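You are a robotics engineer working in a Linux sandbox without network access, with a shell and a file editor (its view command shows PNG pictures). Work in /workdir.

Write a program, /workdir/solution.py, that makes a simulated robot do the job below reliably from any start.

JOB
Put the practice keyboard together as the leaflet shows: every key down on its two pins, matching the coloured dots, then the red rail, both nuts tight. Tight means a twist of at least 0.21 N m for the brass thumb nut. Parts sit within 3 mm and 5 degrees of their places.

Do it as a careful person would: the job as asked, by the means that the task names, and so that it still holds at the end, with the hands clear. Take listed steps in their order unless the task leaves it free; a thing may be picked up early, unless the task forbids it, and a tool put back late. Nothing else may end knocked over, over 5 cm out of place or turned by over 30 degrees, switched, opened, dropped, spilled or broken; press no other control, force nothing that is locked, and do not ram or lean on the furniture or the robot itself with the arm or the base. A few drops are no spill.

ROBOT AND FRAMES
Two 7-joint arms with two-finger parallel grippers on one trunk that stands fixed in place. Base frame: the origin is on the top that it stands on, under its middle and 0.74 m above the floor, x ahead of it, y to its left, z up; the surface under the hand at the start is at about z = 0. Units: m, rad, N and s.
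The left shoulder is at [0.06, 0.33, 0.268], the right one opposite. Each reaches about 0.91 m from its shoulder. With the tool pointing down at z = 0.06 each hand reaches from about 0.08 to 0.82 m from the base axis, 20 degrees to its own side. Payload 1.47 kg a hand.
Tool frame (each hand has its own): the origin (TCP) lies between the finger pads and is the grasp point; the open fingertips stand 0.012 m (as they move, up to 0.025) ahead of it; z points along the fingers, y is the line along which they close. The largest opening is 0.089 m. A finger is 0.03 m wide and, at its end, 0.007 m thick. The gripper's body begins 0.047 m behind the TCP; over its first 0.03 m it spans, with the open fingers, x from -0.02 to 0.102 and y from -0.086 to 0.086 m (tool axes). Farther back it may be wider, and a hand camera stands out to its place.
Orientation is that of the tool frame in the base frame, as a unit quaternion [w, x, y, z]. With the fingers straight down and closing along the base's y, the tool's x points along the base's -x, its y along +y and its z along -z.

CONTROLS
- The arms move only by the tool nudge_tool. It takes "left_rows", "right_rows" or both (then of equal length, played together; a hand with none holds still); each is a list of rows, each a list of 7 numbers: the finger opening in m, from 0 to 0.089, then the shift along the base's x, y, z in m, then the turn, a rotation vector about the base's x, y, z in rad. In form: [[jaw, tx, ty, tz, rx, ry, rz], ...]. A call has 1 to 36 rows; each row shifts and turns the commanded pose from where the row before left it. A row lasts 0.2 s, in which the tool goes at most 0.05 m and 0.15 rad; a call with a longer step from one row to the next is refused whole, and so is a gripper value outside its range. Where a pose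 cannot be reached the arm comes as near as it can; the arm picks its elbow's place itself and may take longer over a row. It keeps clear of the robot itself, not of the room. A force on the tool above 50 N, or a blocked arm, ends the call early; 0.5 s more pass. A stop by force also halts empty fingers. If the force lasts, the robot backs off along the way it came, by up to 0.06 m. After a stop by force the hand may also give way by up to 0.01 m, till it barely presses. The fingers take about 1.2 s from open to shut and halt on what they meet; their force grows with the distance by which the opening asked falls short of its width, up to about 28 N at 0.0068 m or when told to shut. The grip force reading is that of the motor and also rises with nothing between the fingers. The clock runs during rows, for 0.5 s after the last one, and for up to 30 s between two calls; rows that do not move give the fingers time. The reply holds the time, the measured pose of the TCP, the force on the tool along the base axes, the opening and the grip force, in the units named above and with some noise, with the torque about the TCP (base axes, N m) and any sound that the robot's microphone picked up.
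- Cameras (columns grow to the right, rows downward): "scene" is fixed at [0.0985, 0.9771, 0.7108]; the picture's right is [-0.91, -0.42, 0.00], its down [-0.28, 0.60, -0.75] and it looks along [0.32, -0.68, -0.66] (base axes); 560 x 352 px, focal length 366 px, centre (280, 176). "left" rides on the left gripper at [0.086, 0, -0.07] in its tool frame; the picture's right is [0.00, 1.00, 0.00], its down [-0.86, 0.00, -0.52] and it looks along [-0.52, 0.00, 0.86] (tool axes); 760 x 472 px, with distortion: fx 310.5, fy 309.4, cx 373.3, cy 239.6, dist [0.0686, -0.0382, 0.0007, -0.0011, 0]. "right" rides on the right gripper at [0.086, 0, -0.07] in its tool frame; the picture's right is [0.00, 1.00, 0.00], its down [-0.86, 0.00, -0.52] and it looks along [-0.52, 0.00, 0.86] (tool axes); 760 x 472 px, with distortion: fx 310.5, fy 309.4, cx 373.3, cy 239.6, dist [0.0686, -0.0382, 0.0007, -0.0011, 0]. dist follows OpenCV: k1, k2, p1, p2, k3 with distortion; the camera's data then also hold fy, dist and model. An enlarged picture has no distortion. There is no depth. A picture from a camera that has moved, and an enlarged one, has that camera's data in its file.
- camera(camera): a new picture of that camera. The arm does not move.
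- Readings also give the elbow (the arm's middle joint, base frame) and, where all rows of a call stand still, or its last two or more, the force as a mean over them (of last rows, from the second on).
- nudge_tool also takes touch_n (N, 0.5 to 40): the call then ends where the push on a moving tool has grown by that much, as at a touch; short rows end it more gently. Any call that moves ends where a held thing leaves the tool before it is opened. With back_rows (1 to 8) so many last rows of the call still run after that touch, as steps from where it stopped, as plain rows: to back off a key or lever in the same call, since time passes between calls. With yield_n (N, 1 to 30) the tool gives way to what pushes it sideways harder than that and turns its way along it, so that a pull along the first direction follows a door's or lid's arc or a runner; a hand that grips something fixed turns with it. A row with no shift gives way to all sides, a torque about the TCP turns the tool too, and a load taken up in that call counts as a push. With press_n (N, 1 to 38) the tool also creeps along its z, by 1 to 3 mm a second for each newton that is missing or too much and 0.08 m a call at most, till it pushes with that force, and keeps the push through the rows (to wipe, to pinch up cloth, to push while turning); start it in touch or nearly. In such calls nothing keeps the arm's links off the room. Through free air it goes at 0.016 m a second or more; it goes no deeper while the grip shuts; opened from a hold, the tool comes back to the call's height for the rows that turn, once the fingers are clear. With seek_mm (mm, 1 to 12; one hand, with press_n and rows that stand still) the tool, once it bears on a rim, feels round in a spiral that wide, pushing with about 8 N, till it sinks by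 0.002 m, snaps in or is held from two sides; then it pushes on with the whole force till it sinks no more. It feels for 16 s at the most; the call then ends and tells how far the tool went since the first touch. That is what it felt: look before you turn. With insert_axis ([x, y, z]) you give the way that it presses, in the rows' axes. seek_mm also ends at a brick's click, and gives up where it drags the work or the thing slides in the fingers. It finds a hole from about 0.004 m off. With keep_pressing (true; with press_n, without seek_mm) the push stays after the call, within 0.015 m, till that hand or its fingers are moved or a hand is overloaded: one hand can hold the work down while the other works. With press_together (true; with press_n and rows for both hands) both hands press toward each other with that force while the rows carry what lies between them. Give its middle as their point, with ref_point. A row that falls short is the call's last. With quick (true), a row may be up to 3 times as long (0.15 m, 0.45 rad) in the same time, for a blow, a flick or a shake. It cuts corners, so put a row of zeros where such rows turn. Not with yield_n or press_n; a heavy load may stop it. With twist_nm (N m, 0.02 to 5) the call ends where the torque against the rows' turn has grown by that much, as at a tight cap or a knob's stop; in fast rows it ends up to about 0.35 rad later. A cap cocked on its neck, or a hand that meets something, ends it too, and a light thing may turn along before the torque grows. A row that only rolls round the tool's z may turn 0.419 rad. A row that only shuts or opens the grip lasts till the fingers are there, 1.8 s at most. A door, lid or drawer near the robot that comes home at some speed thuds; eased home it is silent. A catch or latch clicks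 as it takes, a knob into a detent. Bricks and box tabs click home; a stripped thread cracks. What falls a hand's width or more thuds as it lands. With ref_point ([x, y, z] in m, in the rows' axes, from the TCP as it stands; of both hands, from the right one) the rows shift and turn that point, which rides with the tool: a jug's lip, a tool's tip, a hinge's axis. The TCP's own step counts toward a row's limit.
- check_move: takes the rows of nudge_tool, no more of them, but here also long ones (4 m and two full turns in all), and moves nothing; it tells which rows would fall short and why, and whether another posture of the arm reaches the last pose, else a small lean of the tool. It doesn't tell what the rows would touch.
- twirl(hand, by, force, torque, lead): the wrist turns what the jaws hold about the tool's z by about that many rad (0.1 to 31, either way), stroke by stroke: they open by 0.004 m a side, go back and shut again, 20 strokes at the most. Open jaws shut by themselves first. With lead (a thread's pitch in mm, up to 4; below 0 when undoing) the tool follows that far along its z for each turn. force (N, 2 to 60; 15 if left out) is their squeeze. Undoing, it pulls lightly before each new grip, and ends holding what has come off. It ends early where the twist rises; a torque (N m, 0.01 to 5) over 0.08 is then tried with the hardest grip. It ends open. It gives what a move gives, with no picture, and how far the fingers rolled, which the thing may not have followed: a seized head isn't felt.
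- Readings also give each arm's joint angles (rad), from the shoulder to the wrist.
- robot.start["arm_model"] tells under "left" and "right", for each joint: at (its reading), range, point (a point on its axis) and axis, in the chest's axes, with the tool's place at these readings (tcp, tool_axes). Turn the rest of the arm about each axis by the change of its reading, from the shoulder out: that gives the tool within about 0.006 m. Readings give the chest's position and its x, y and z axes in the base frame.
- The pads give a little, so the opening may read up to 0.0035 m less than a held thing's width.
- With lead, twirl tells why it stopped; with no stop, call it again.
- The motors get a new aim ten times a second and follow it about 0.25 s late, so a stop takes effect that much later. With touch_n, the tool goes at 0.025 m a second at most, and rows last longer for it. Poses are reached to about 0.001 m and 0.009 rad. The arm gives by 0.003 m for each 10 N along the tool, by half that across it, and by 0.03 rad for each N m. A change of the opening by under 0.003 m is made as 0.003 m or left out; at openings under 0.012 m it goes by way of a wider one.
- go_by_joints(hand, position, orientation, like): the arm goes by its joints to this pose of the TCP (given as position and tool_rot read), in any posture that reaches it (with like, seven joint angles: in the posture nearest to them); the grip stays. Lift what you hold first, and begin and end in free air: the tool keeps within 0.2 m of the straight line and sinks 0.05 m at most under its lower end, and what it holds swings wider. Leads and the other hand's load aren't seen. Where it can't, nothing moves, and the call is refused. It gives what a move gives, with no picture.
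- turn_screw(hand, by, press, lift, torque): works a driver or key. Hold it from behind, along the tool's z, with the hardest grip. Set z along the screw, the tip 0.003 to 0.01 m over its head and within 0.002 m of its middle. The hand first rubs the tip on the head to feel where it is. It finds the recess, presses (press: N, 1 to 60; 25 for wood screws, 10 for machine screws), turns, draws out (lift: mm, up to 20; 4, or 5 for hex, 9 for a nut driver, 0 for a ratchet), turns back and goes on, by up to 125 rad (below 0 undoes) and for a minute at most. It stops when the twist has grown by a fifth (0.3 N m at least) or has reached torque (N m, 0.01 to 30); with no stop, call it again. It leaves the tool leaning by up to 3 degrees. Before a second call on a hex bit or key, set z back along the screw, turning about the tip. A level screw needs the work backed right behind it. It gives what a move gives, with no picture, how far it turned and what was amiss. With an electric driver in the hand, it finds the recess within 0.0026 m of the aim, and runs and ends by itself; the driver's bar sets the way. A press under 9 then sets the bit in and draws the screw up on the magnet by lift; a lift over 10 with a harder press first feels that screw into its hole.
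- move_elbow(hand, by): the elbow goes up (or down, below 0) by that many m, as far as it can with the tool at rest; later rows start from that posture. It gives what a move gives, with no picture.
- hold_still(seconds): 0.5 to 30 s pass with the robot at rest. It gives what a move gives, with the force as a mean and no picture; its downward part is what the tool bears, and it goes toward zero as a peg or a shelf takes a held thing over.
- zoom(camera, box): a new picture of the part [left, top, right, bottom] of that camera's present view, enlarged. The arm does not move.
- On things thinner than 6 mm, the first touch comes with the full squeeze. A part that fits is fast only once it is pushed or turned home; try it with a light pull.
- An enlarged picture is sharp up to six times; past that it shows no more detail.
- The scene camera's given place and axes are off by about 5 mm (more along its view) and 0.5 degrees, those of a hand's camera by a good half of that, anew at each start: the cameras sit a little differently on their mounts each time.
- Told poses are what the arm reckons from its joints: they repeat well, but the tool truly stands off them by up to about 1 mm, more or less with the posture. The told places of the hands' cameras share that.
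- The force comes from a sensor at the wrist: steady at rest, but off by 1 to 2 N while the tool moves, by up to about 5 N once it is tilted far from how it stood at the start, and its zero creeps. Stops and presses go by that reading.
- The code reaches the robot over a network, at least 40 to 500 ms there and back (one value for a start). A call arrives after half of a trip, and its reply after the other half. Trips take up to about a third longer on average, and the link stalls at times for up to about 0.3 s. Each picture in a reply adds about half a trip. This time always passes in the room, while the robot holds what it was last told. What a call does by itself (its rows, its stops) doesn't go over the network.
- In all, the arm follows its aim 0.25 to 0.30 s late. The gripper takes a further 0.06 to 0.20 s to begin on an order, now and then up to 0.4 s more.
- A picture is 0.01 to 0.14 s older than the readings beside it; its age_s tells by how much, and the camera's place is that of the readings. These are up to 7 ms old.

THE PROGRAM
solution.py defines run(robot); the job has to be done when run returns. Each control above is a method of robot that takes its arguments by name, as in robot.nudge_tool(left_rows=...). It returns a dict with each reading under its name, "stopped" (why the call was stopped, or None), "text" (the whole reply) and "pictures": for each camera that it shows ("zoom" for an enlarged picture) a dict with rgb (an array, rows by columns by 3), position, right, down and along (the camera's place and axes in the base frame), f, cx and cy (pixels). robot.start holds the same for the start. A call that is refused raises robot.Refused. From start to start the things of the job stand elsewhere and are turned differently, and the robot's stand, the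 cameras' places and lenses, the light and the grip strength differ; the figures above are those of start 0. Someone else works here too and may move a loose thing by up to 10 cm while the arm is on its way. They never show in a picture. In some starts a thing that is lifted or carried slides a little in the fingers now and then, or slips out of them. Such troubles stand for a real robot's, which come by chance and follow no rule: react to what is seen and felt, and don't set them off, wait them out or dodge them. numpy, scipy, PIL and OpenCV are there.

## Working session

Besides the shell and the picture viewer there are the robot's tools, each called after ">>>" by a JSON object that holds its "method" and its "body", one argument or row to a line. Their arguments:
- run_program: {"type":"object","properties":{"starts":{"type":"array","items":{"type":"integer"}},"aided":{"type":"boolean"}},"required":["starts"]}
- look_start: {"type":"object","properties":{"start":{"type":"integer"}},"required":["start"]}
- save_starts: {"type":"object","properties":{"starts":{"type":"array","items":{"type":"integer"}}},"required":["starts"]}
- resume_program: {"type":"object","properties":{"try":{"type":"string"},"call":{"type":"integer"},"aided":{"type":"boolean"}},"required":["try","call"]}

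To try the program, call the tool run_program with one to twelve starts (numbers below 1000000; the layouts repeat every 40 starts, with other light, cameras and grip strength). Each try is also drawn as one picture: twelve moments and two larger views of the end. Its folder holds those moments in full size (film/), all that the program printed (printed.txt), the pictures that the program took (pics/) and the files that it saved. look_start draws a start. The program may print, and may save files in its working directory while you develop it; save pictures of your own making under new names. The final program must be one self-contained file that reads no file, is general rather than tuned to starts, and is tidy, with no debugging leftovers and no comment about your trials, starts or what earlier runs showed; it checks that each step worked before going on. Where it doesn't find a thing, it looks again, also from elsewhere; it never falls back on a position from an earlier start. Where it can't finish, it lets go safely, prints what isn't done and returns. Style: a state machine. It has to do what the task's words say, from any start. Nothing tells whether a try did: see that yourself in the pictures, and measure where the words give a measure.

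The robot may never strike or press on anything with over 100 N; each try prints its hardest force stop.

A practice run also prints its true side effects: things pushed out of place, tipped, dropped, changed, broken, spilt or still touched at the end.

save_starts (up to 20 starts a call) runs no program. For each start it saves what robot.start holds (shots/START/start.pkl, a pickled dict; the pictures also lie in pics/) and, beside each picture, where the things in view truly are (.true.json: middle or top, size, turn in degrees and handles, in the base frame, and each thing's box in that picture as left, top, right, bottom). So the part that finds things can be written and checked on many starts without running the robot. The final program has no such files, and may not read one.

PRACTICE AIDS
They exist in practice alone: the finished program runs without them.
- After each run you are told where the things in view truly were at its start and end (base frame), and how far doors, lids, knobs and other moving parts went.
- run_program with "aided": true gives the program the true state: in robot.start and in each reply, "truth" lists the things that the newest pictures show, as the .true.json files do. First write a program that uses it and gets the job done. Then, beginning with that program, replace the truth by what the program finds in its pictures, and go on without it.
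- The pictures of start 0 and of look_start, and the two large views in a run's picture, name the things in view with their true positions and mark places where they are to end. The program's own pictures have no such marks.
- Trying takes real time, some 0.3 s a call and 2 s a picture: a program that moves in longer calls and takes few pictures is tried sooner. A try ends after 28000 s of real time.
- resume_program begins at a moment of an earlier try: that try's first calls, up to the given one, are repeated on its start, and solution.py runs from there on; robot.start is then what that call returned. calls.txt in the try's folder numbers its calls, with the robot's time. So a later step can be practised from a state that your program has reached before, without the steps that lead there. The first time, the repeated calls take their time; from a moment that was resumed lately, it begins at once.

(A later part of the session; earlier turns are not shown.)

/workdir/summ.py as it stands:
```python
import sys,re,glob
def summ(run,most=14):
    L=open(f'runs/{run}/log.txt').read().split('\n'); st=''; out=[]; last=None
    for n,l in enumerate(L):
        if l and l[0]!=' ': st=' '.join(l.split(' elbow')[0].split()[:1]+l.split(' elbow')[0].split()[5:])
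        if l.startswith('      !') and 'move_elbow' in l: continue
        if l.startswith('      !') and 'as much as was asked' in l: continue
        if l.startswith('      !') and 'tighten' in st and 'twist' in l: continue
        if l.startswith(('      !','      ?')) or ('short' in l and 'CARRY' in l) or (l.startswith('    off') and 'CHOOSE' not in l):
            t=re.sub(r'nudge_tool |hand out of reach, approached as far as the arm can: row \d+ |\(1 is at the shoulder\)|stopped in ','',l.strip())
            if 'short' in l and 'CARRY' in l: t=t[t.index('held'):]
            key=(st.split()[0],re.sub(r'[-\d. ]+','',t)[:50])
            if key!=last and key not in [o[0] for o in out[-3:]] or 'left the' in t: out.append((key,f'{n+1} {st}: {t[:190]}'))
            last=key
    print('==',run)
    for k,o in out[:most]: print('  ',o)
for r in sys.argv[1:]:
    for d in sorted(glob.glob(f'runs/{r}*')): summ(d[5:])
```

```bash
cd /workdir && python3 summ.py 044 2>&1 | tail -60; grep -v '~ check' runs/044_start79/log.txt | cut -c1-220 | tail -120
```

```text
== 044_start104
   110 carry white key F right: ! 147 row 4 (right hand): the held thing left the tool [] [ 0.43 -0.38  0.17]
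   415 tighten thumb nut 1 right: ! 516 row 6 (right hand): the torque grew by the amount asked [] [0.5  0.19 0.1 ]
   459 tighten thumb nut 2 left: ! 635 row 10 (left hand): the torque grew by the amount asked [] [ 0.5  -0.02  0.1 ]
== 044_start105
   111 carry white key F right: ! REFUSED go_by_joints it found no way there; nothing moved
   241 lower black key 1 right: held [-0.7 -0.5 0.7 | -0 2 2] short 23.1 CARRY
   407 tighten thumb nut 1 right: ! 512 row 17 (right hand): the torque grew by the amount asked [] [ 0.48 -0.01  0.1 ]
== 044_start108
   37 grasp white key C right: ! 78  ['right (row 1: joint 7 at its end ; short by 0.004 m and 0.0 rad)'] [ 0.45 -0.29  0.09]
   203 carry white key B left: ! 243  ['left (row 2: joint 1 at its end ; short by 0.019 m and 0.0 rad)'] [ 0.45 -0.06  0.22]
   311 lower black key 3 right: held [-0.1 0.3 0.3 | 0 -2 -6] short 6.3 CARRY
   426 tighten thumb nut 1 right: ! 511 row 6 (right hand): the torque grew by the amount asked [] [0.52 0.09 0.1 ]
== 044_start110
   304 lower black key 3 right: held [-1.1 -0.2 0.6 | -0 0 -0] short 22.4 CARRY
   409 tighten thumb nut 1 left: ! 511 row 14 (left hand): the torque grew by the amount asked [] [0.52 0.09 0.1 ]
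   449 tighten thumb nut 2 right: ! 629 row 15 (right hand): the torque grew by the amount asked [] [ 0.51 -0.12  0.1 ]
== 044_start72
   140 lower white key G left: held [-0.2 0.5 0.2 | 0 -9 -0] short 23.7 CARRY
   456 tighten thumb nut 1 left: ! 564 row 6 (left hand): the torque grew by the amount asked [] [0.43 0.26 0.1 ]
== 044_start73
   398 tighten thumb nut 1 left: ! 512 row 12 (left hand): the torque grew by the amount asked [] [0.53 0.24 0.1 ]
   431 tighten thumb nut 2 right: ! 615 row 20 (right hand): the torque grew by the amount asked [] [0.52 0.03 0.1 ]
== 044_start74
   39 carry white key C right: ! 82  ['right (row 3: joint 1 at its end ; short by 0.021 m and 0.0 rad)'] [0.45 0.05 0.25]
   174 lower white key A right: held [-0.7 1.1 0.2 | -0 -2 -5] short 3.2 CARRY
   413 tighten thumb nut 1 right: ! 509 row 8 (right hand): the torque grew by the amount asked [] [0.52 0.1  0.1 ]
== 044_start75
   153 carry white key G left: ! 193 row 4 (left hand): the held thing left the tool [] [0.34 0.33 0.17]
   168 shift white key G left: ! 217  ['left (row 13: joint 1 at its end ; short by 0.006 m and 0.0 rad)'] [ 0.27 -0.12  0.1 ]
   181 carry white key G left: ! 231 row 4 (left hand): the held thing left the tool [] [ 0.37 -0.12  0.17]
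   198 carry white key G left: ! 258 row 4 (left hand): the held thing left the tool [] [ 0.38 -0.12  0.17]
   247 lower white key A left: held [0.2 -1.2 -2.0 | -0 -29 1] short 21.7 CARRY
   296 carry white key top C left: ! 363 row 4 (left hand): the held thing left the tool [] [0.44 0.51 0.17]
   551 tighten thumb nut 1 left: ! 705 row 6 (left hand): the torque grew by the amount asked [] [0.49 0.29 0.1 ]
== 044_start77
   220 lower white key top C left: held [-0.3 0.5 -1.0 | -0 5 1] short 8.9 CARRY
   377 inspect red rail left: ! 414  ['left (row 13: joint 1 at its end ; short by 0.022 m and 0.07 rad)'] [ 0.36 -0.04  0.17]
   380 recover red rail left: ! 418  ['left (row 2: joint 1, 7 at its end ; short by 0.035 m and 0.0 rad)'] [ 0.36 -0.04  0.24]
   416 tighten thumb nut 1 left: ! 526 row 16 (left hand): the torque grew by the amount asked [] [0.47 0.1  0.1 ]
   455 tighten thumb nut 2 right: ! 644 row 9 (right hand): the torque grew by the amount asked [] [ 0.48 -0.11  0.1 ]
== 044_start78
   232 carry black key 1 left: ! 265 row 4 (left hand): the held thing left the tool [] [0.44 0.56 0.17]
   237 hunt black key 1 left: ? tilted 78 black key [0.415, 0.537, 0.006] 122.0 90
   397 lower red rail left: held [-4.1 1.6 -10.8 | -0 -48 0] short 19.8 CARRY
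   498 tighten thumb nut 1 left: ! 645 row 11 (left hand): the torque grew by the amount asked [] [0.47 0.3  0.1 ]
   516 shift thumb nut 2 left: ! 664 row 6 (left hand): the held thing left the tool ['heard: thud'] [0.37 0.02 0.15]
   523 hunt thumb nut 2 left: ? truth nut [0.472, 0.3, 0.079] 57.0 0
== 044_start79
   355 lower red rail left: held [-0.3 -0.2 -0.3 | 0 48 -0] short 24.4 CARRY
   389 tighten thumb nut 1 left: ! 480 row 16 (left hand): the torque grew by the amount asked [] [0.5  0.19 0.1 ]
   407 shift thumb nut 2 left: ! 497 row 5 (left hand): the held thing left the tool ['heard: thud'] [0.12 0.15 0.17]
   412 hunt thumb nut 2 left: ? tilted 122 brass thumb nut [0.225, 0.195, 0.008] -156.0 180
   414 hunt thumb nut 2 left: ? truth nut [0.225, 0.195, 0.008] -156.0 180
== 044_start80
   186 carry white key B left: ! REFUSED go_by_joints it found no way there; nothing moved
   219 lower white key top C left: held [-1.3 -0.4 1.4 | 0 73 3] short 10.8 CARRY
   396 tighten thumb nut 1 left: ! 504 row 18 (left hand): the torque grew by the amount asked [] [0.5  0.19 0.1 ]
   427 tighten thumb nut 2 right: ! 602 row 20 (right hand): the torque grew by the amount asked [] [ 0.48 -0.01  0.1 ]
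    p103 search black [0.5 -0.4 -1.4 | 0 -9 2] sh 0.94 e 1.00 n 63 col 0.98
    p104 search black [0.7 0.1 -0.3 | 0 -3 -0] sh 1.00 e 1.00 n 63 col 0.96
    F [-1.2 -0.8 -0.9] [0.12 0.   0.  ] w 0.0116 held [0.4 -0.7 -3.3 | -0 -41 -2] short -0.6 RELEASE
release call 345 t 646.4 black key 5 right elbow z 0.504 [ 0.9  0.5 -0.1  1.9  0.1  0.8 -2.4]
inspect call 347 t 649.8 black key 5 right elbow z 0.5151 [ 0.8  0.4 -0.1  1.8  0.1  0.9 -2.4]
    p105 search dots [-0.1 -0.2 -0.1 | 0 -0 0] sh 0.92 e 0.80 n 105 col 0.94
    p105 fit frame [-0.0 -0.0 -0.0 | 0 -0 -0] sh 0.92 e 0.80 n 105 col 0.94
    p105 fit black [0.9 -0.0 0.2 | 0 -3 -1] sh 0.81 e 0.92 n 72 col 0.76
    off [0.86 0.09] -0.2 0.5 CHOOSE
choose call 350 t 652.5 black key 5 right elbow z 0.4489 [ 0.8  0.7 -0.   1.1  0.3  1.5 -2.4]
      ~ joints [ 0.4 -0.9 -0.8  2.  -0.6  1.8 -2.2]
    plan rail left cost 0.54 open 0.0290 w 0.0220 along -0.015 roll 0 q 0 left 0  [200.  59.  30.] [100.   0.  -0.] 
locate call 355 t 664.7 red rail left elbow z 0.4851 [ 0.4 -0.9 -0.8  2.  -0.6  1.8 -2.2]
    p106 detect rail [197.7 73.8 0.0 | 0 0 -1398] 1.00 130 0.96 ; [197.7 73.8 0.0 | 0 -0 1744] 1.00 130 0.96
    plan rail left cost 0.54 open 0.0290 w 0.0220 along 0.015 roll 0 q 0 left 0  [200.  59.  30.] [100.  -0.  -0.] 
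grasp call 358 t 669.1 red rail left elbow z 0.5029 [ 0.9 -0.8  0.1  3.   0.3  0.7 -0.6]
    p107 fit rail [0.2 -0.4 -0.1 | 0 -0 -1] sh 0.98 e 1.00 n 130 col 0.95
    F [-0.3  0.   0.7] [ 0.16 -0.02  0.01] w 0.022 held [0.0 0.0 0.0 | 0 0 0]  CARRY
carry call 363 t 682.7 red rail left elbow z 0.564 [ 0.8 -0.1  0.3  2.8  0.1  0.4 -0.4]
    p108 search rail [-0.7 -0.3 -0.2 | -0 7 -0] sh 1.00 e 1.00 n 78 col 0.50
    p108 search dots [1.1 -1.5 -0.1 | 0 -0 1] sh 0.98 e 0.92 n 89 col 0.94
    p108 fit frame [-0.0 -0.1 -0.0 | 0 -0 -0] sh 0.95 e 0.92 n 92 col 0.94
    F [-0.4 -0.2 -0.2] [ 0.03 -0.09  0.03] w 0.022 held [-0.7 -0.3 -0.2 | -0 7 -0]  LOWER
lower call 366 t 687.0 red rail left elbow z 0.5561 [ 0.8 -0.4 -0.4  2.7  0.3  0.7 -1.4]
    p109 search rail [1.0 0.3 -0.2 | 0 4 -0] sh 0.98 e 1.00 n 81 col 0.52
      ! 369 nudge_tool stopped in row 33 (left hand): the force on the tool changed by as much as was asked [] [0.49 0.07 0.11]
    p110 search rail [-0.6 -0.2 -0.0 | -0 36 -0] sh 1.00 e 1.00 n 78 col 0.51
    F [-0.4 -0.1 -0.5] [ 0.   -0.07  0.02] w 0.022 held [-0.3 -0.2 -0.3 | 0 48 -0] short 24.4 CARRY
carry call 371 t 700.2 red rail left elbow z 0.546 [ 0.9  0.2 -0.4  2.   0.2  0.9 -1.2]
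    p111 search rail [-0.2 -0.1 -0.2 | 0 -11 -0] sh 0.97 e 1.00 n 78 col 0.49
    p111 search dots [-0.2 -0.4 -0.0 | 0 -0 -1] sh 0.96 e 0.96 n 104 col 0.94
    p111 fit frame [-0.0 -0.1 -0.0 | 0 -0 -0] sh 0.95 e 0.96 n 105 col 0.94
    F [-0.1 -0.2 -0.2] [ 0.05 -0.05  0.01] w 0.022 held [-0.5 -0.3 -0.5 | 0 37 -0]  LOWER
lower call 374 t 704.0 red rail left elbow z 0.553 [ 0.8 -0.4 -0.5  2.7  0.2  0.8 -1.4]
    p112 search rail [0.2 0.3 -0.1 | 0 2 -0] sh 0.99 e 1.00 n 79 col 0.52
    p113 search rail [0.1 -0.2 -0.1 | 0 -1 -0] sh 0.99 e 1.00 n 78 col 0.51
    F [-0.4 -0.3 -0.4] [ 0.02 -0.08  0.01] w 0.022 held [-0.2 -0.2 -0.8 | -0 38 -0] short -0.1 RELEASE
release call 379 t 719.2 red rail left elbow z 0.532 [ 0.9  0.3 -0.4  2.1  0.2  0.7 -1.2]
inspect call 381 t 722.6 red rail left elbow z 0.5419 [ 0.9  0.2 -0.4  2.1  0.2  0.8 -1.2]
    p114 search dots [0.1 -0.0 0.1 | 0 0 1] sh 0.96 e 0.92 n 104 col 0.94
    p114 fit frame [0.0 0.0 0.0 | 0 0 0] sh 0.94 e 0.92 n 106 col 0.94
    p114 fit rail [-0.8 0.3 -1.0 | 1 -1 -0] sh 0.85 e 0.62 n 124 col 0.26
    off [0.84 0.37] -1.1 -0.9 CHOOSE
choose call 384 t 725.5 red rail left elbow z 0.552 [ 0.9 -0.4 -0.5  2.7  0.2  0.7 -1.4]
    plan nut left cost 0.59 open 0.0394 w 0.0274 along 0.000 roll 0 q 0 left 0  [122. 121.  30.] [-22.  -0.  -0.] 
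locate call 385 t 725.5 thumb nut 1 left elbow z 0.552 [ 0.9 -0.4 -0.5  2.7  0.2  0.7 -1.4]
    p115 detect nut [57.6 209.6 -0.0 | -0 -0 0] 1.00 44 0.98 ; [120.5 121.7 0.0 | 0 -0 -0] 0.98 44 0.98
    plan nut left cost 0.59 open 0.0394 w 0.0274 along 0.000 roll 0 q 0 left 0  [120. 122.  30.] [-23.  -0.   0.] 
grasp call 388 t 733.0 thumb nut 1 left elbow z 0.5281 [ 1.4 -0.7 -0.3  2.8  0.   1.2 -2.4]
    p116 fit nut [0.3 0.1 -0.0 | 0 -0 0] sh 0.98 e 0.95 n 44 col 0.90
    F [-0.2  0.   0.3] [ 0.01 -0.04  0.02] w 0.0268 held [0.0 0.0 -0.0 | 0 0 0]  CARRY
carry call 393 t 746.7 thumb nut 1 left elbow z 0.5569 [ 1.4 -0.4 -0.1  3.1 -0.1  0.4 -2.2]
    p117 search nut [-0.6 0.8 -0.7 | 0 4 0] sh 0.97 e 0.95 n 32 col 0.98
    p117 search dots [0.1 0.3 -0.1 | 0 -0 -0] sh 0.96 e 1.00 n 91 col 0.66
    p117 fit frame [-0.0 0.0 -0.0 | 0 -0 0] sh 0.96 e 1.00 n 91 col 0.66
    F [-0.5 -0.6 -0.3] [ 0.08 -0.08  0.04] w 0.0268 held [-0.6 0.8 -0.7 | 0 4 0]  LOWER
lower call 396 t 752.0 thumb nut 1 left elbow z 0.545 [ 0.7 -0.5 -0.6  2.7  0.2  0.8 -1.5]
    p118 search nut [0.6 -0.5 0.3 | 0 1 -0] sh 1.00 e 1.00 n 32 col 0.98
    p119 search nut [-0.2 0.1 -0.1 | 0 2 -0] sh 1.00 e 1.00 n 32 col 0.98
    F [-0.7  1.   0.2] [ 0.03 -0.06  0.01] w 0.0268 held [-0.2 0.4 -0.4 | 0 6 -0] short 0.0 TIGHTEN
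tighten call 400 t 757.5 thumb nut 1 left elbow z 0.5499 [ 0.8  0.2 -0.5  2.3  0.1  0.8 -1.3]
      ! 480 nudge_tool stopped in row 16 (left hand): the torque grew by the amount asked [] [0.5  0.19 0.1 ]
      ! 484 nudge_tool stopped in row 4 (left hand): the torque grew by the amount asked [] [0.5  0.19 0.1 ]
    F [ 0.1 -0.2  0.9] [ 0.03 -0.14 -0.17] w 0.0264 held   RELEASE
    pushes 3 3 2 3 3 2 2 2 2 3 2 3 3 2 1 0 1 2 2 0 0
release call 484 t 987.4 thumb nut 1 left elbow z 0.55 [ 0.7  0.2 -0.4  2.3  0.1  0.7 -1.4]
inspect call 486 t 990.3 thumb nut 1 left elbow z 0.5559 [ 0.7  0.1 -0.4  2.2  0.   0.8 -1.4]
    p120 search dots [-0.4 -0.0 0.0 | 0 0 -0] sh 0.94 e 0.92 n 104 col 0.94
    p120 fit frame [0.0 -0.1 -0.0 | 0 -0 -0] sh 0.91 e 0.92 n 108 col 0.94
    p120 fit nut [-0.0 -0.0 -1.1 | -0 -5 -0] sh 0.98 e 1.00 n 44 col 0.83
    off [0.09 0.03] -1.1 -1.0 CHOOSE
choose call 488 t 991.9 thumb nut 1 left elbow z 0.5481 [ 0.7 -0.5 -0.4  2.7  0.3  0.8 -1.5]
    plan nut left cost 2.26 open 0.0394 w 0.0274 along 0.000 roll 0 q 0 left 0  [ 63. 204.  31.] [135. -30.   0.] SHIFT
locate call 489 t 991.9 thumb nut 2 left elbow z 0.5481 [ 0.7 -0.5 -0.4  2.7  0.3  0.8 -1.5]
    p121 detect nut [58.5 209.7 -0.0 | -0 -0 0] 0.84 44 0.98
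    plan nut left cost 2.22 open 0.0394 w 0.0274 along 0.000 roll 0 q 0 left 0  [ 64. 204.  31.] [135. -30.   0.] SHIFT
grasp call 492 t 996.1 thumb nut 2 left elbow z 0.526 [ 0.6 -0.7  0.4  2.6  0.3  1.4  0.1]
    F [-0.2 -0.4  0.1] [ 0.03 -0.09 -0.03] w 0.0268 held [-0.0 -0.0 0.0 | 0 0 0]  SHIFT
shift call 496 t 1009.6 thumb nut 2 left elbow z 0.5569 [ 0.8 -0.4  0.5  3.   0.5  1.   0.1]
      ! 497 nudge_tool stopped in row 5 (left hand): the held thing left the tool ['heard: thud'] [0.12 0.15 0.17]
recover call 497 t 1011.4 thumb nut 2 left elbow z 0.5481 [ 0.6 -0.5  0.4  2.6  0.3  1.5  0.1]
choose call 500 t 1015.3 thumb nut 2 left elbow z 0.5429 [ 0.6 -0.5  0.4  2.6  0.3  1.6  0.1]
hunt call 500 t 1015.3 thumb nut 2 left elbow z 0.5429 [ 0.6 -0.5  0.4  2.6  0.3  1.6  0.1]
      ~ joints [ 0.4 -0.9 -0.8  2.  -0.6  1.8 -2.2]
      ? tilted 122 brass thumb nut [0.225, 0.195, 0.008] -156.0 180
    p125 anyhow nut [224. 194.  11.] az 21 tilt 162 0.96 223
      ? truth nut [0.225, 0.195, 0.008] -156.0 180
    missing {} astray []
choose call 512 t 1035.6 thumb nut 2 right elbow z 0.56 [ 0.9  0.   0.6  1.9 -0.2  1.3  2.2]
    plan nut right cost 0.58 open 0.0394 w 0.0274 along 0.000 roll 0 q 0 left 0  [224. 194.  30.] [-24.  -0.  -0.] 
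locate call 513 t 1035.6 thumb nut 2 right elbow z 0.56 [ 0.9  0.   0.6  1.9 -0.2  1.3  2.2]
    p126 detect nut [223.0 194.3 0.0 | 0 -0 -0] 0.86 44 0.98
    plan nut right cost 0.58 open 0.0394 w 0.0274 along 0.000 roll 0 q 0 left 0  [223. 194.  30.] [-45.   0.   0.] 
grasp call 516 t 1054.8 thumb nut 2 right elbow z 0.487 [ 0.8  0.6  0.5  1.5 -0.1  1.4 -2.5]
    p127 fit nut [-1.5 3.3 -0.0 | 0 -0 0] sh 0.66 e 0.70 n 44 col 0.44
    F [-0.1 -0.6 -0.8] [ 0.13 -0.01  0.  ] w 0.0268 held [0.0 0.0 0.0 | 0 0 0]  CARRY
carry call 521 t 1072.1 thumb nut 2 right elbow z 0.4889 [ 1.1  0.6  0.2  1.9 -0.2  0.7 -1. ]
    p128 search nut [0.3 -0.9 -0.3 | 0 -1 0] sh 0.72 e 0.67 n 32 col 0.33
    p128 search dots [-0.6 1.1 0.0 | -0 0 -2] sh 0.98 e 0.96 n 92 col 0.65
    p128 fit frame [0.0 -0.0 0.0 | -0 -0 -0] sh 0.96 e 0.96 n 92 col 0.65
    F [ 0.4 -0.4 -2.1] [0.16 0.06 0.02] w 0.0268 held [0.3 -0.9 -0.3 | 0 -1 0]  LOWER
lower call 524 t 1076.1 thumb nut 2 right elbow z 0.5661 [ 0.7 -0.2  0.   2.5  0.5  0.6 -1.3]
    p129 search nut [-0.1 -0.4 -0.6 | 0 -16 0] sh 0.58 e 0.60 n 33 col 0.43
      ! 527 nudge_tool stopped in row 11 (right hand): the force on the tool changed by as much as was asked [] [ 0.49 -0.01  0.11]
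      ~ stir [-0.3 1.3 0.2 | 0 0 -3] [-0.9 -2.8  4.3]
      ~ stir [-0.7 1.0 0.0 | -1 2 -3] [-1.3 -0.8  4. ]
      ~ stir [-0.6 1.5 0.0 | 2 2 -3] [ 0.9 -0.7  1.8]
      ~ stir [-0.2 1.5 -0.1 | 2 2 -3] [ 1.2 -1.3  2.1]
      ~ stir [-3.3 -0.4 -10.9 | 0 6 -0] [0.  3.1 0.1]
    p130 search nut [0.8 -0.4 -0.6 | 0 20 -0] sh 0.79 e 0.80 n 33 col 0.43
    F [0.  3.1 0.1] [0.21 0.01 0.  ] w 0.0268 held [1.0 -1.7 -1.4 | -0 3 0] short -5.8 TIGHTEN
tighten call 533 t 1100.7 thumb nut 2 right elbow z 0.523 [ 0.7  0.4 -0.   2.   0.   0.8 -1. ]
      ~ miss right [-3.6 -0.9 -0.6 | 0 6 3] [ 0.2 -0.8 -1.3]
      ~ miss right [-0.8 -4.4 -0.7 | -2 0 1] [ 0.  -0.6 -1.3]
recover call 535 t 1107.0 thumb nut 2 right elbow z 0.5221 [ 0.3  0.4  0.3  2.  -0.2  0.8 -2.9]
tighten call 538 t 1110.9 thumb nut 2 right elbow z 0.537 [ 0.3  0.3  0.3  1.9 -0.1  1.  -2.9]
    F [ 0.3  0.4 -0.9] [-0.03  0.04 -0.02] w 0.034 held   FINISH
    pushes 4 4 5 1 1 1 0 1 0 0 0 0 1 1 1 1 1 1 0 1 1 1 1 0 0 0 0 0 0 0 1 0 0 0 0 0 0 1 1 1 0 0 0 0 0
finish call 721 t 1643.7 thumb nut 2 right elbow z 0.523 [ 0.7  0.4 -0.1  2.   0.   0.8 -0.8]
      ~ joints [ 0.4 -0.9 -0.8  2.  -0.6  1.8 -2.2]
```

```bash
cd /workdir && cat src/e_job.py && sed -n '/def tighten/,/def release/p' src/f_machine.py
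```

```text
# ---------------------------------------------------------------- the job

@dataclass
class Step:
    """One line of the leaflet: a kind of part and its pose in the frame when it is in place."""
    name: str
    kind: str
    seat: np.ndarray
    fitted: bool = False


def leaflet():
    def at(x, y, z, yaw=0.0):
        return pose(np.array([x, y, z]) * MM, yaw)

    steps = [Step(f"white key {note}", note, at(WHITE_PIN_X, y, FELT_Z)) for note, y in zip(NOTES, WHITE_Y)]
    steps += [Step(f"black key {k + 1}", "black", at(BLACK_PIN_X, y, FELT_Z)) for k, y in enumerate(BLACK_Y)]
    steps.append(Step("red rail", "rail", at(STUD_X, 0, CHEEK_Z, np.pi / 2)))
    steps += [Step(f"thumb nut {k + 1}", "nut", at(STUD_X, y, CHEEK_Z + 14)) for k, y in enumerate((STUD_Y, -STUD_Y))]
    return steps


def fitting_places(kind):
    """Where along a part it is gripped to be put in its seat, the best place first.

    Keys are held behind the balance pins and clear of the studs.
    """
    if kind in ("rail", "nut"):
        return np.arange(-15, -80, -15) * MM if kind == "rail" else np.zeros(1)
    in_frame = np.array([55, 60] if kind in (NOTES[0], NOTES[-1]) else [55, 65, 75, 85])
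    return (in_frame - (BLACK_PIN_X if kind == "black" else WHITE_PIN_X)) * MM


def moving_places(kind):
    """Where along a key or the rail it can be gripped just to move it."""
    ends = SHAPES[kind].corners[:, 0]
    return np.linspace(ends.min() + 0.008, ends.max() - 0.008, 18)


@dataclass
class Grasp:
    """A way to hold a part, or to push it with the shut fingers."""
    hand: np.ndarray        # in the part's own frame
    width: float
    lying: np.ndarray = None    # how the part is turned when this hand sets it down
    along: float = 0.0
    quarter: int = 0
    stroke: np.ndarray = None   # of a push, in the base frame


def side_grasp(kind, along, quarter=0, yaw=0.0, pitch=0.0):
    """The grasp at a place along a part, from above its top or some quarter turns round its length."""
    face, skin = pose(roll=quarter * np.pi / 2), SHAPES[kind].skin[:, :3]
    section = apply(inverse(face), skin[np.abs(skin[:, 0] - along) < 0.016])
    (_, left, bottom), (_, right, top) = section.min(0), section.max(0)
    depth = {"rail": 0.009, "nut": 0.011}.get(kind, 0.008)
    tips = bottom + np.clip(top - bottom - depth, 0.003 + 0.015 * abs(np.sin(pitch)), 0.012)
    hand = backed(face @ pose((along, (left + right) / 2, tips), yaw, pitch), fingertip(right - left))
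    return Grasp(hand, right - left, inverse(face), along, quarter)


def turning_grasps(nut):
    """Grasps across the wheel of a nut that lies at a pose, each with what speaks against it.

    The hand leans one way as it takes the nut and the other way as it sets it down, and so
    turns it toward upright. It may lean less toward its camera's side than away from it.
    """
    tilt, width = np.arccos(np.clip(nut[2, 2], -1, 1)), 2 * WHEEL_RADIUS * MM
    ground = apply(nut, SHAPES["nut"].skin[:, :3])[:, 2].min()
    wheel = apply(nut, (0, 0, 0.011))
    wheel[2] = max(wheel[2], ground + 0.008)
    yaws = np.arange(16) * np.pi / 8 if np.sin(tilt) < 0.3 else [np.arctan2(nut[1, 2], nut[0, 2])]
    for yaw, (flip, back, forth), off in itertools.product(yaws, ((0, -0.52, 0.78), (np.pi, -0.78, 0.52)), range(-9, 10, 3)):
        for lean in np.linspace(back, forth, 6):
            tips = pose(wheel, yaw, lean) @ pose((-off * MM, 0, -0.0035))
            if apply(tips, grid((-0.015, 0.015), 0, 0))[:, 2].min() > ground + 0.001:
                left = max(tilt - (lean - back), 0)
                hand = inverse(nut) @ backed(tips @ pose(yaw=flip), fingertip(width))
                lying = pose(pitch=left - tilt) @ pose(yaw=-yaw) @ pose(-nut[:3, 3]) @ nut
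                yield Grasp(hand, width, lying), 2 * left + 0.02 * abs(off)


def pushes(part, others):
    """Pushes that drive a hemmed-in part lengthwise, till its far end stands free of some points on other things."""
    half = np.ptp(SHAPES[part.kind].corners[:, 0]) / 2
    for way in (0, np.pi):
        track = pose((*part.middle[:2], 0), heading(part.pose) + way)
        ahead = apply(inverse(track), others)[:, :2] - (half, 0)
        free = [far for far in np.arange(0.04, 0.15, 0.01)
                if not within(ahead, (far - 0.04, -0.035), (far + 0.02, 0.035)).any()]
        stances = grid((-np.pi / 2, np.pi / 2), (0, 0.3, -0.3), np.arange(-14, 15, 7) * MM)
        for far, (yaw, lean, aside) in itertools.product(free[:1], stances):
            tips = track @ pose((-half - 0.024, aside, 0.004 + 0.015 * abs(np.sin(lean))), yaw, lean)
            hand = inverse(part.pose) @ backed(tips, fingertip(0))
            yield Grasp(hand, 0, stroke=(far + 0.01) * track[:3, 0]), far + abs(lean) + 20 * abs(aside)


def gripper_clearance(hand, opening, points):
    """How far the gripper stays from the nearest of some points on other things."""
    inner = opening / 2 / MM
    solids = np.array([     # x from, x to, |y| from, |y| to, lowest z: pads, their backs, links, body, camera
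        (-15.5, 15.5, inner, inner + 7.3, -25), (-9, 9, inner, inner + 14, -16.5), (-14, 14, inner, inner + 18, 13),
        (-9, 9, inner, inner + 26, 18), (-9, 9, inner, inner + 38, 26), (-9, 9, inner, inner + 60, 32),
        (-31, 26, 0, 52, 46), (-112, -70, 0, 25, 63)]) * MM
    x, y, z = apply(inverse(hand), points).T[:, :, None]
    outside = np.maximum.reduce([solids[:, 0] - x, x - solids[:, 1], solids[:, 2] - abs(y), abs(y) - solids[:, 3],
                                 solids[:, 4] - z])
    return float(outside.min(initial=0.05))


@dataclass
class Plan:
    """One way to move a part, to its seat or else to a free spot on the table."""
    cost: float
    part: Sighting
    arm: Arm
    grasp: Grasp
    opening: float
    seat: np.ndarray = None     # in the frame
    roll: float = 0.0           # the hand leans away from a high neighbour; the part comes into line as it is gripped

    @property
    def hand(self):
        return leant(self.part.pose @ self.grasp.hand, self.roll)


# Camera places for the left arm, mirrored for the right: over the table (x, y, yaw),
# and about the frame's middle (x, y, z, yaw, tilt).
LOOKOUTS = [(0.42, 0.13, 0.0), (0.18, 0.09, -0.5), (0.27, 0.28, 0.0), (0.26, 0.47, 0.65), (0.33, 0.5, 1.5)]
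STUDY = [(-0.02, 0, 0.27, 0, 0.5), (-0.13, 0.09, 0.27, -0.5, 0.3), (-0.14, 0, 0.22, 0, 0.05),
         (-0.13, -0.09, 0.27, 0.6, 0.3), (0, -0.08, 0.25, 1.57, 0.4), (-0.02, -0.1, 0.2, 1.57, 0),
         (0.04, -0.05, 0.29, 2.5, 0.4)]
MEETING = (0.33, 0, 0.17)   # where one hand passes a part to the other
NEAREST = 0.17          # the wrist's least reach from the shoulder
WRIST = (0, 0, 0.15)

# Spreads for the fits. The pads keep a part parallel to themselves.
IN_HAND = (0.002, 0.001, 0.001, 1e-5, 0.03, 0.008)
RAIL_IN_HAND = (0.002, 0.001, 0.0005, 1e-5, 0.03, 1e-5)
UNCALIBRATED = (0.01, 0.01, 0.005, 0.008, 0.008, 0.08)
STANDING = (0.003, 0.003, 0.0005, 0.001, 0.001, 0.01)
SEATED = (0.001, 0.0003, 0.003, 0.003, 0.03, 0.003)
ROUND_ABOUT = [pose((x * MM, y * MM, 0)) for x, y, _ in grid((-9, 0, 9), (-9, 0, 9), 0)]

BORNE_OUT = 0.15        # least share of a fallen part that the pictures have to bear out; twice that of a nut
TIGHT, JUST_TIGHT = 0.27, 0.23      # N m; the second is for fingers that slip on the knurl. The job asks for 0.21
PITCH = 0.001
GIVE = 0.00015          # m by which the arm gives sideways for each N
NEAR_ENOUGH = 0.004     # the fingers may stop this short of a grasp
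MOST_STROKES, MOST_VISITS, MOST_PLANS = 45, 14, 60

CELL = 0.005
TABLE_CELLS = np.stack(np.meshgrid(np.arange(0, 0.65, CELL), np.arange(-0.85, 0.9, CELL), 0, indexing="ij"), -1)[:, :, 0]
CLUTTER_HEIGHT = 0.12   # assumed for whatever else stands on the table


def alike(a, b):
    """Whether two hand poses are much the same."""
    return apart(a, b) < 0.009 and np.trace(inverse(a) @ b) > 3.993


def believable(seen):
    return seen.share > 0.7 and seen.colour > (1.25 - seen.share if seen.kind == "nut" else 0.6) and seen.count >= 25


def confirm_upright(views, part):
    """The part as the best of some pictures shows it standing on the table, if one does.

    A fallen nut looks much the same upside down, but then the pictures disagree on its place.
    """
    middle = SHAPES[part.kind].middle
    if part.pose[2, 2] < {"rail": -1, "nut": -0.96}.get(part.kind, 0.9) or part.middle[2] > middle[2] + 0.008:
        return None
    guess = pose((*part.middle[:2], 0), heading(part.pose)) @ pose((-middle[0], -middle[1], 0))
    fits = [refit(view, part.kind, guess, reach=7 * MM) for view in views]
    fits = [seen for seen in fits if believable(seen) and seen.share > 0.7 + 0.15 * (part.astray and part.kind != "nut")]
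    if part.astray and part.kind == "nut":
        gaps = [apart(a.pose, b.pose) for a, b in itertools.combinations(fits, 2)]
        if not gaps or np.median(gaps) > 1.8 * MM:
            return None
    return max(fits, key=lambda seen: seen.merit, default=None)


def on_cells(points):
    """The table's cells that lie under some points."""
    covered = np.zeros(TABLE_CELLS.shape[:2], bool)
    cells = np.rint((points - TABLE_CELLS[0, 0])[:, :2] / CELL).astype(int)
    covered[tuple(cells[((cells >= 0) & (cells < covered.shape)).all(1)].T)] = True
    return covered


def key_release(step, held):
    """A key's pose in the frame as it is let go.

    The fingers have to stay above the neighbours, so the key is tilted nose down
    till its front pin has entered as well; it slides the rest down its pins.
    """
    black = step.kind == "black"
    beside = CHEEK_Z if step.kind in (NOTES[0], NOTES[-1]) else FELT_Z + 20
    front = ((BLACK_FRONT_X - BLACK_PIN_X) if black else (WHITE_FRONT_X - WHITE_PIN_X)) * MM
    tip = apply(inverse(held), [-0.015, 0, -fingertip(0)])
    nose = (FELT_Z + 3.5) * MM
    tilt = np.clip(((beside + 1) * MM - tip[2] - nose) / (tip[0] - front), 0, 0.1)
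    return pose(step.seat[:3, 3] + (0, 0, nose - FELT_Z * MM - front * tilt), 0, -tilt)


def descent(goal, height, snags, radius, lean=0.0):
    """A part's poses on its way down to a goal, from a height above it.

    Within the ranges of height where it may snag on a tip, it creeps and circles by `radius`.
    It leans lengthwise for most of the way, so that one end meets its tip before the other.
    """
    way = []
    while height > 0:
        circling = radius and any(low < height <= high for low, high in snags)
        phase = len(way) * np.pi / 3
        circle = radius * circling * np.array([np.cos(phase), np.sin(phase), 0, 0, 0, 5.5 * np.sin(1.4 * phase)])
        way.append(raised(goal, height) @ twist(circle) @ pose(pitch=lean * min(height / 0.012, 1)))
        creep = 0.3 * MM if circling else 4 * MM
        height = max([height - creep] + [high for _, high in snags if high < height])
    return way + [goal]


class State(Enum):
    ORIENT = auto()
    CALIBRATE = auto()
    SURVEY = auto()
    CHOOSE = auto()
    HUNT = auto()
    LOCATE = auto()
    PUSH = auto()
    GRASP = auto()
    HANDOVER = auto()
    SHIFT = auto()
    CARRY = auto()
    LOWER = auto()
    TIGHTEN = auto()
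    RELEASE = auto()
    INSPECT = auto()
    RECOVER = auto()
    FINISH = auto()


    def tighten(self):
        """Screws the nut down stroke by stroke, till two strokes in a row end at the twist asked for."""
        arm, lowest = self.arm, self.step.seat[2, 3] + self.plan.grasp.hand[2, 3]
        bearing = arm.polar(self.screw)[1] + 0.15 * arm.side
        yaws = np.linspace(*sorted((bearing, 1.75 * arm.side), reverse=True), 20)
        if self.held is None:
            arm.jaw = self.plan.opening
            arm.travel(raised(self.screw @ pose(yaw=yaws[0]), 0.04))
            arm.feel(self.screw @ pose(yaw=yaws[0]))
        stops = 0
        for stroke in range(MOST_STROKES):
            push = arm.reading("force") * (1, 1, 0)
            if np.linalg.norm(push) > FIRM:
                self.screw = pose(GIVE * push) @ self.screw     # the hand turns beside the stud
            self.let_go()
            arm.move(self.screw @ pose(yaw=yaws[0]))
            arm.grip(0)
            if abs(arm.opening - self.plan.grasp.width) > 0.004:
                self.leads.append(self.screw[:3, 3])
                self.screw = None
                return State.RECOVER
            sunk = np.minimum(PITCH * (yaws[0] - yaws) / (2 * np.pi), max(self.screw[2, 3] - lowest, 0))
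            way = [self.screw @ pose((0, 0, -z), yaw) for yaw, z in zip(yaws[1:], sunk[1:])]
            arm.follow(way, twist_nm=TIGHT if stroke < 0.75 * MOST_STROKES else JUST_TIGHT)
            self.screw = raised(self.screw, -np.interp(-heading(arm.hand), -yaws, sunk))
            stops = stops + 1 if "torque" in (arm.reply["stopped"] or "") else 0
            if stops == 2:
                return State.RELEASE
        self.let_go()
        return State.FINISH

    def release(self):
```

```bash
cd /workdir && ls runs/044_start79 | head -30; ls runs/044_start79/film; cat runs/044_start79/printed.txt | tail; tail -5 runs/044_start79/calls.txt; sed -n '/def lower/,/def tighten/p' src/f_machine.py
```

```text
calls.txt
film
film.png
hunt500.pkl
log.txt
pics
printed.txt
solution.py
state105.z
state124.z
state147.z
state173.z
state196.z
state219.z
state245.z
state264.z
state283.z
state305.z
state329.z
state350.z
state384.z
state488.z
state500.z
state512.z
state65.z
state86.z
00_0s.png
01_48s.png
02_87s.png
03_157s.png
04_256s.png
05_398s.png
06_556s.png
07_778s.png
08_963s.png
09_1190s.png
10_1395s.png
11_1653s.png
Not done: thumb nut 2
fitted 15 {'orie': 1, 'cali': 1, 'surv': 1, 'choo': 18, 'loca': 17, 'gras': 17, 'carr': 17, 'lowe': 17, 'rele': 15, 'insp': 15, 'tigh': 3, 'shif': 1, 'reco': 2, 'hunt': 1, 'fini': 1} grip 28.6 real 3762 cpu 101
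721 1643.7 s nudge_tool
722 1645.5 s nudge_tool
723 1647.0 s nudge_tool
724 1651.7 s nudge_tool
725 1653.0 s go_by_joints
    def lower(self):
        """Lowers the part on its pins or studs, feeling round over their tips where the fit is close."""
        arm, kind, again = self.arm, self.step.kind, self.visits[State.LOWER] - 1
        goal = self.release_pose()
        tips = (STUD_TIP_Z if kind in ("rail", "nut") else PIN_TIP_Z) * MM - goal[2, 3]
        snags, radius, lean, ends = [(tips - 0.004, tips + 0.002)], again % 5 * 0.45 * MM, 0, [(0, 0, 0)]
        if kind == "rail":
            snags, radius = [(tips - 0.007, tips + 0.005)], 0.7 * MM + radius / 2
            lean, ends = -0.03 * np.sign(self.plan.grasp.along), grid((-STUD_Y * MM, STUD_Y * MM), 0, 0)
        elif kind == "nut":
            radius = 0
        else:
            snags, ends = snags + [(0, 0.007)], grid((-0.105, 0), 0, 0)
        top = snags[0][1]
        arm.move(self.frame @ raised(goal, top + 0.004) @ pose(pitch=lean) @ inverse(self.held))
        if not self.see_held(arm.look()):
            return State.RECOVER
        goal = self.release_pose()
        way = [self.frame @ part @ inverse(self.held) for part in descent(goal, top, snags, radius, lean)]
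        if kind != "nut":
            arm.follow(way, touch_n=TOUCH + 2 * (radius > 0))
        else:
            arm.feel(way[-1], 0.001, 9)
            arm.stir(way[-1])
        view = arm.look()
        if not self.holds_part():
            return State.RECOVER
        seen = self.see_held(view)
        self.short = short = (apply(inverse(self.frame) @ view.hand @ self.held, ends) - apply(goal, ends))[:, 2].max()
        if not seen or short > (0.005 if kind == "rail" else 0.003 if kind != "nut" else 0.004):
            arm.move(raised(arm.aim, top + 0.01), 0.01)
            return State.SHIFT if again % 5 == 4 else State.CARRY
        if kind == "nut":
            self.screw = pose((arm.hand @ self.held)[:3, 3] + (0, 0, self.plan.grasp.hand[2, 3]))
            return State.TIGHTEN
        return State.RELEASE

    def tighten(self):
```

```bash
cd /workdir; ls runs | tail -30
```

```text
036_start47
036_start55
036_start56
036_start62
036_start63
036_start64
036_start65
036_start67
036_start68
036_start70
036_start71
037_start0
038_start0
039_start40
040_start64
041_start64
042_start68
043_start68
044_start104
044_start105
044_start108
044_start110
044_start72
044_start73
044_start74
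044_start75
044_start77
044_start78
044_start79
044_start80
```

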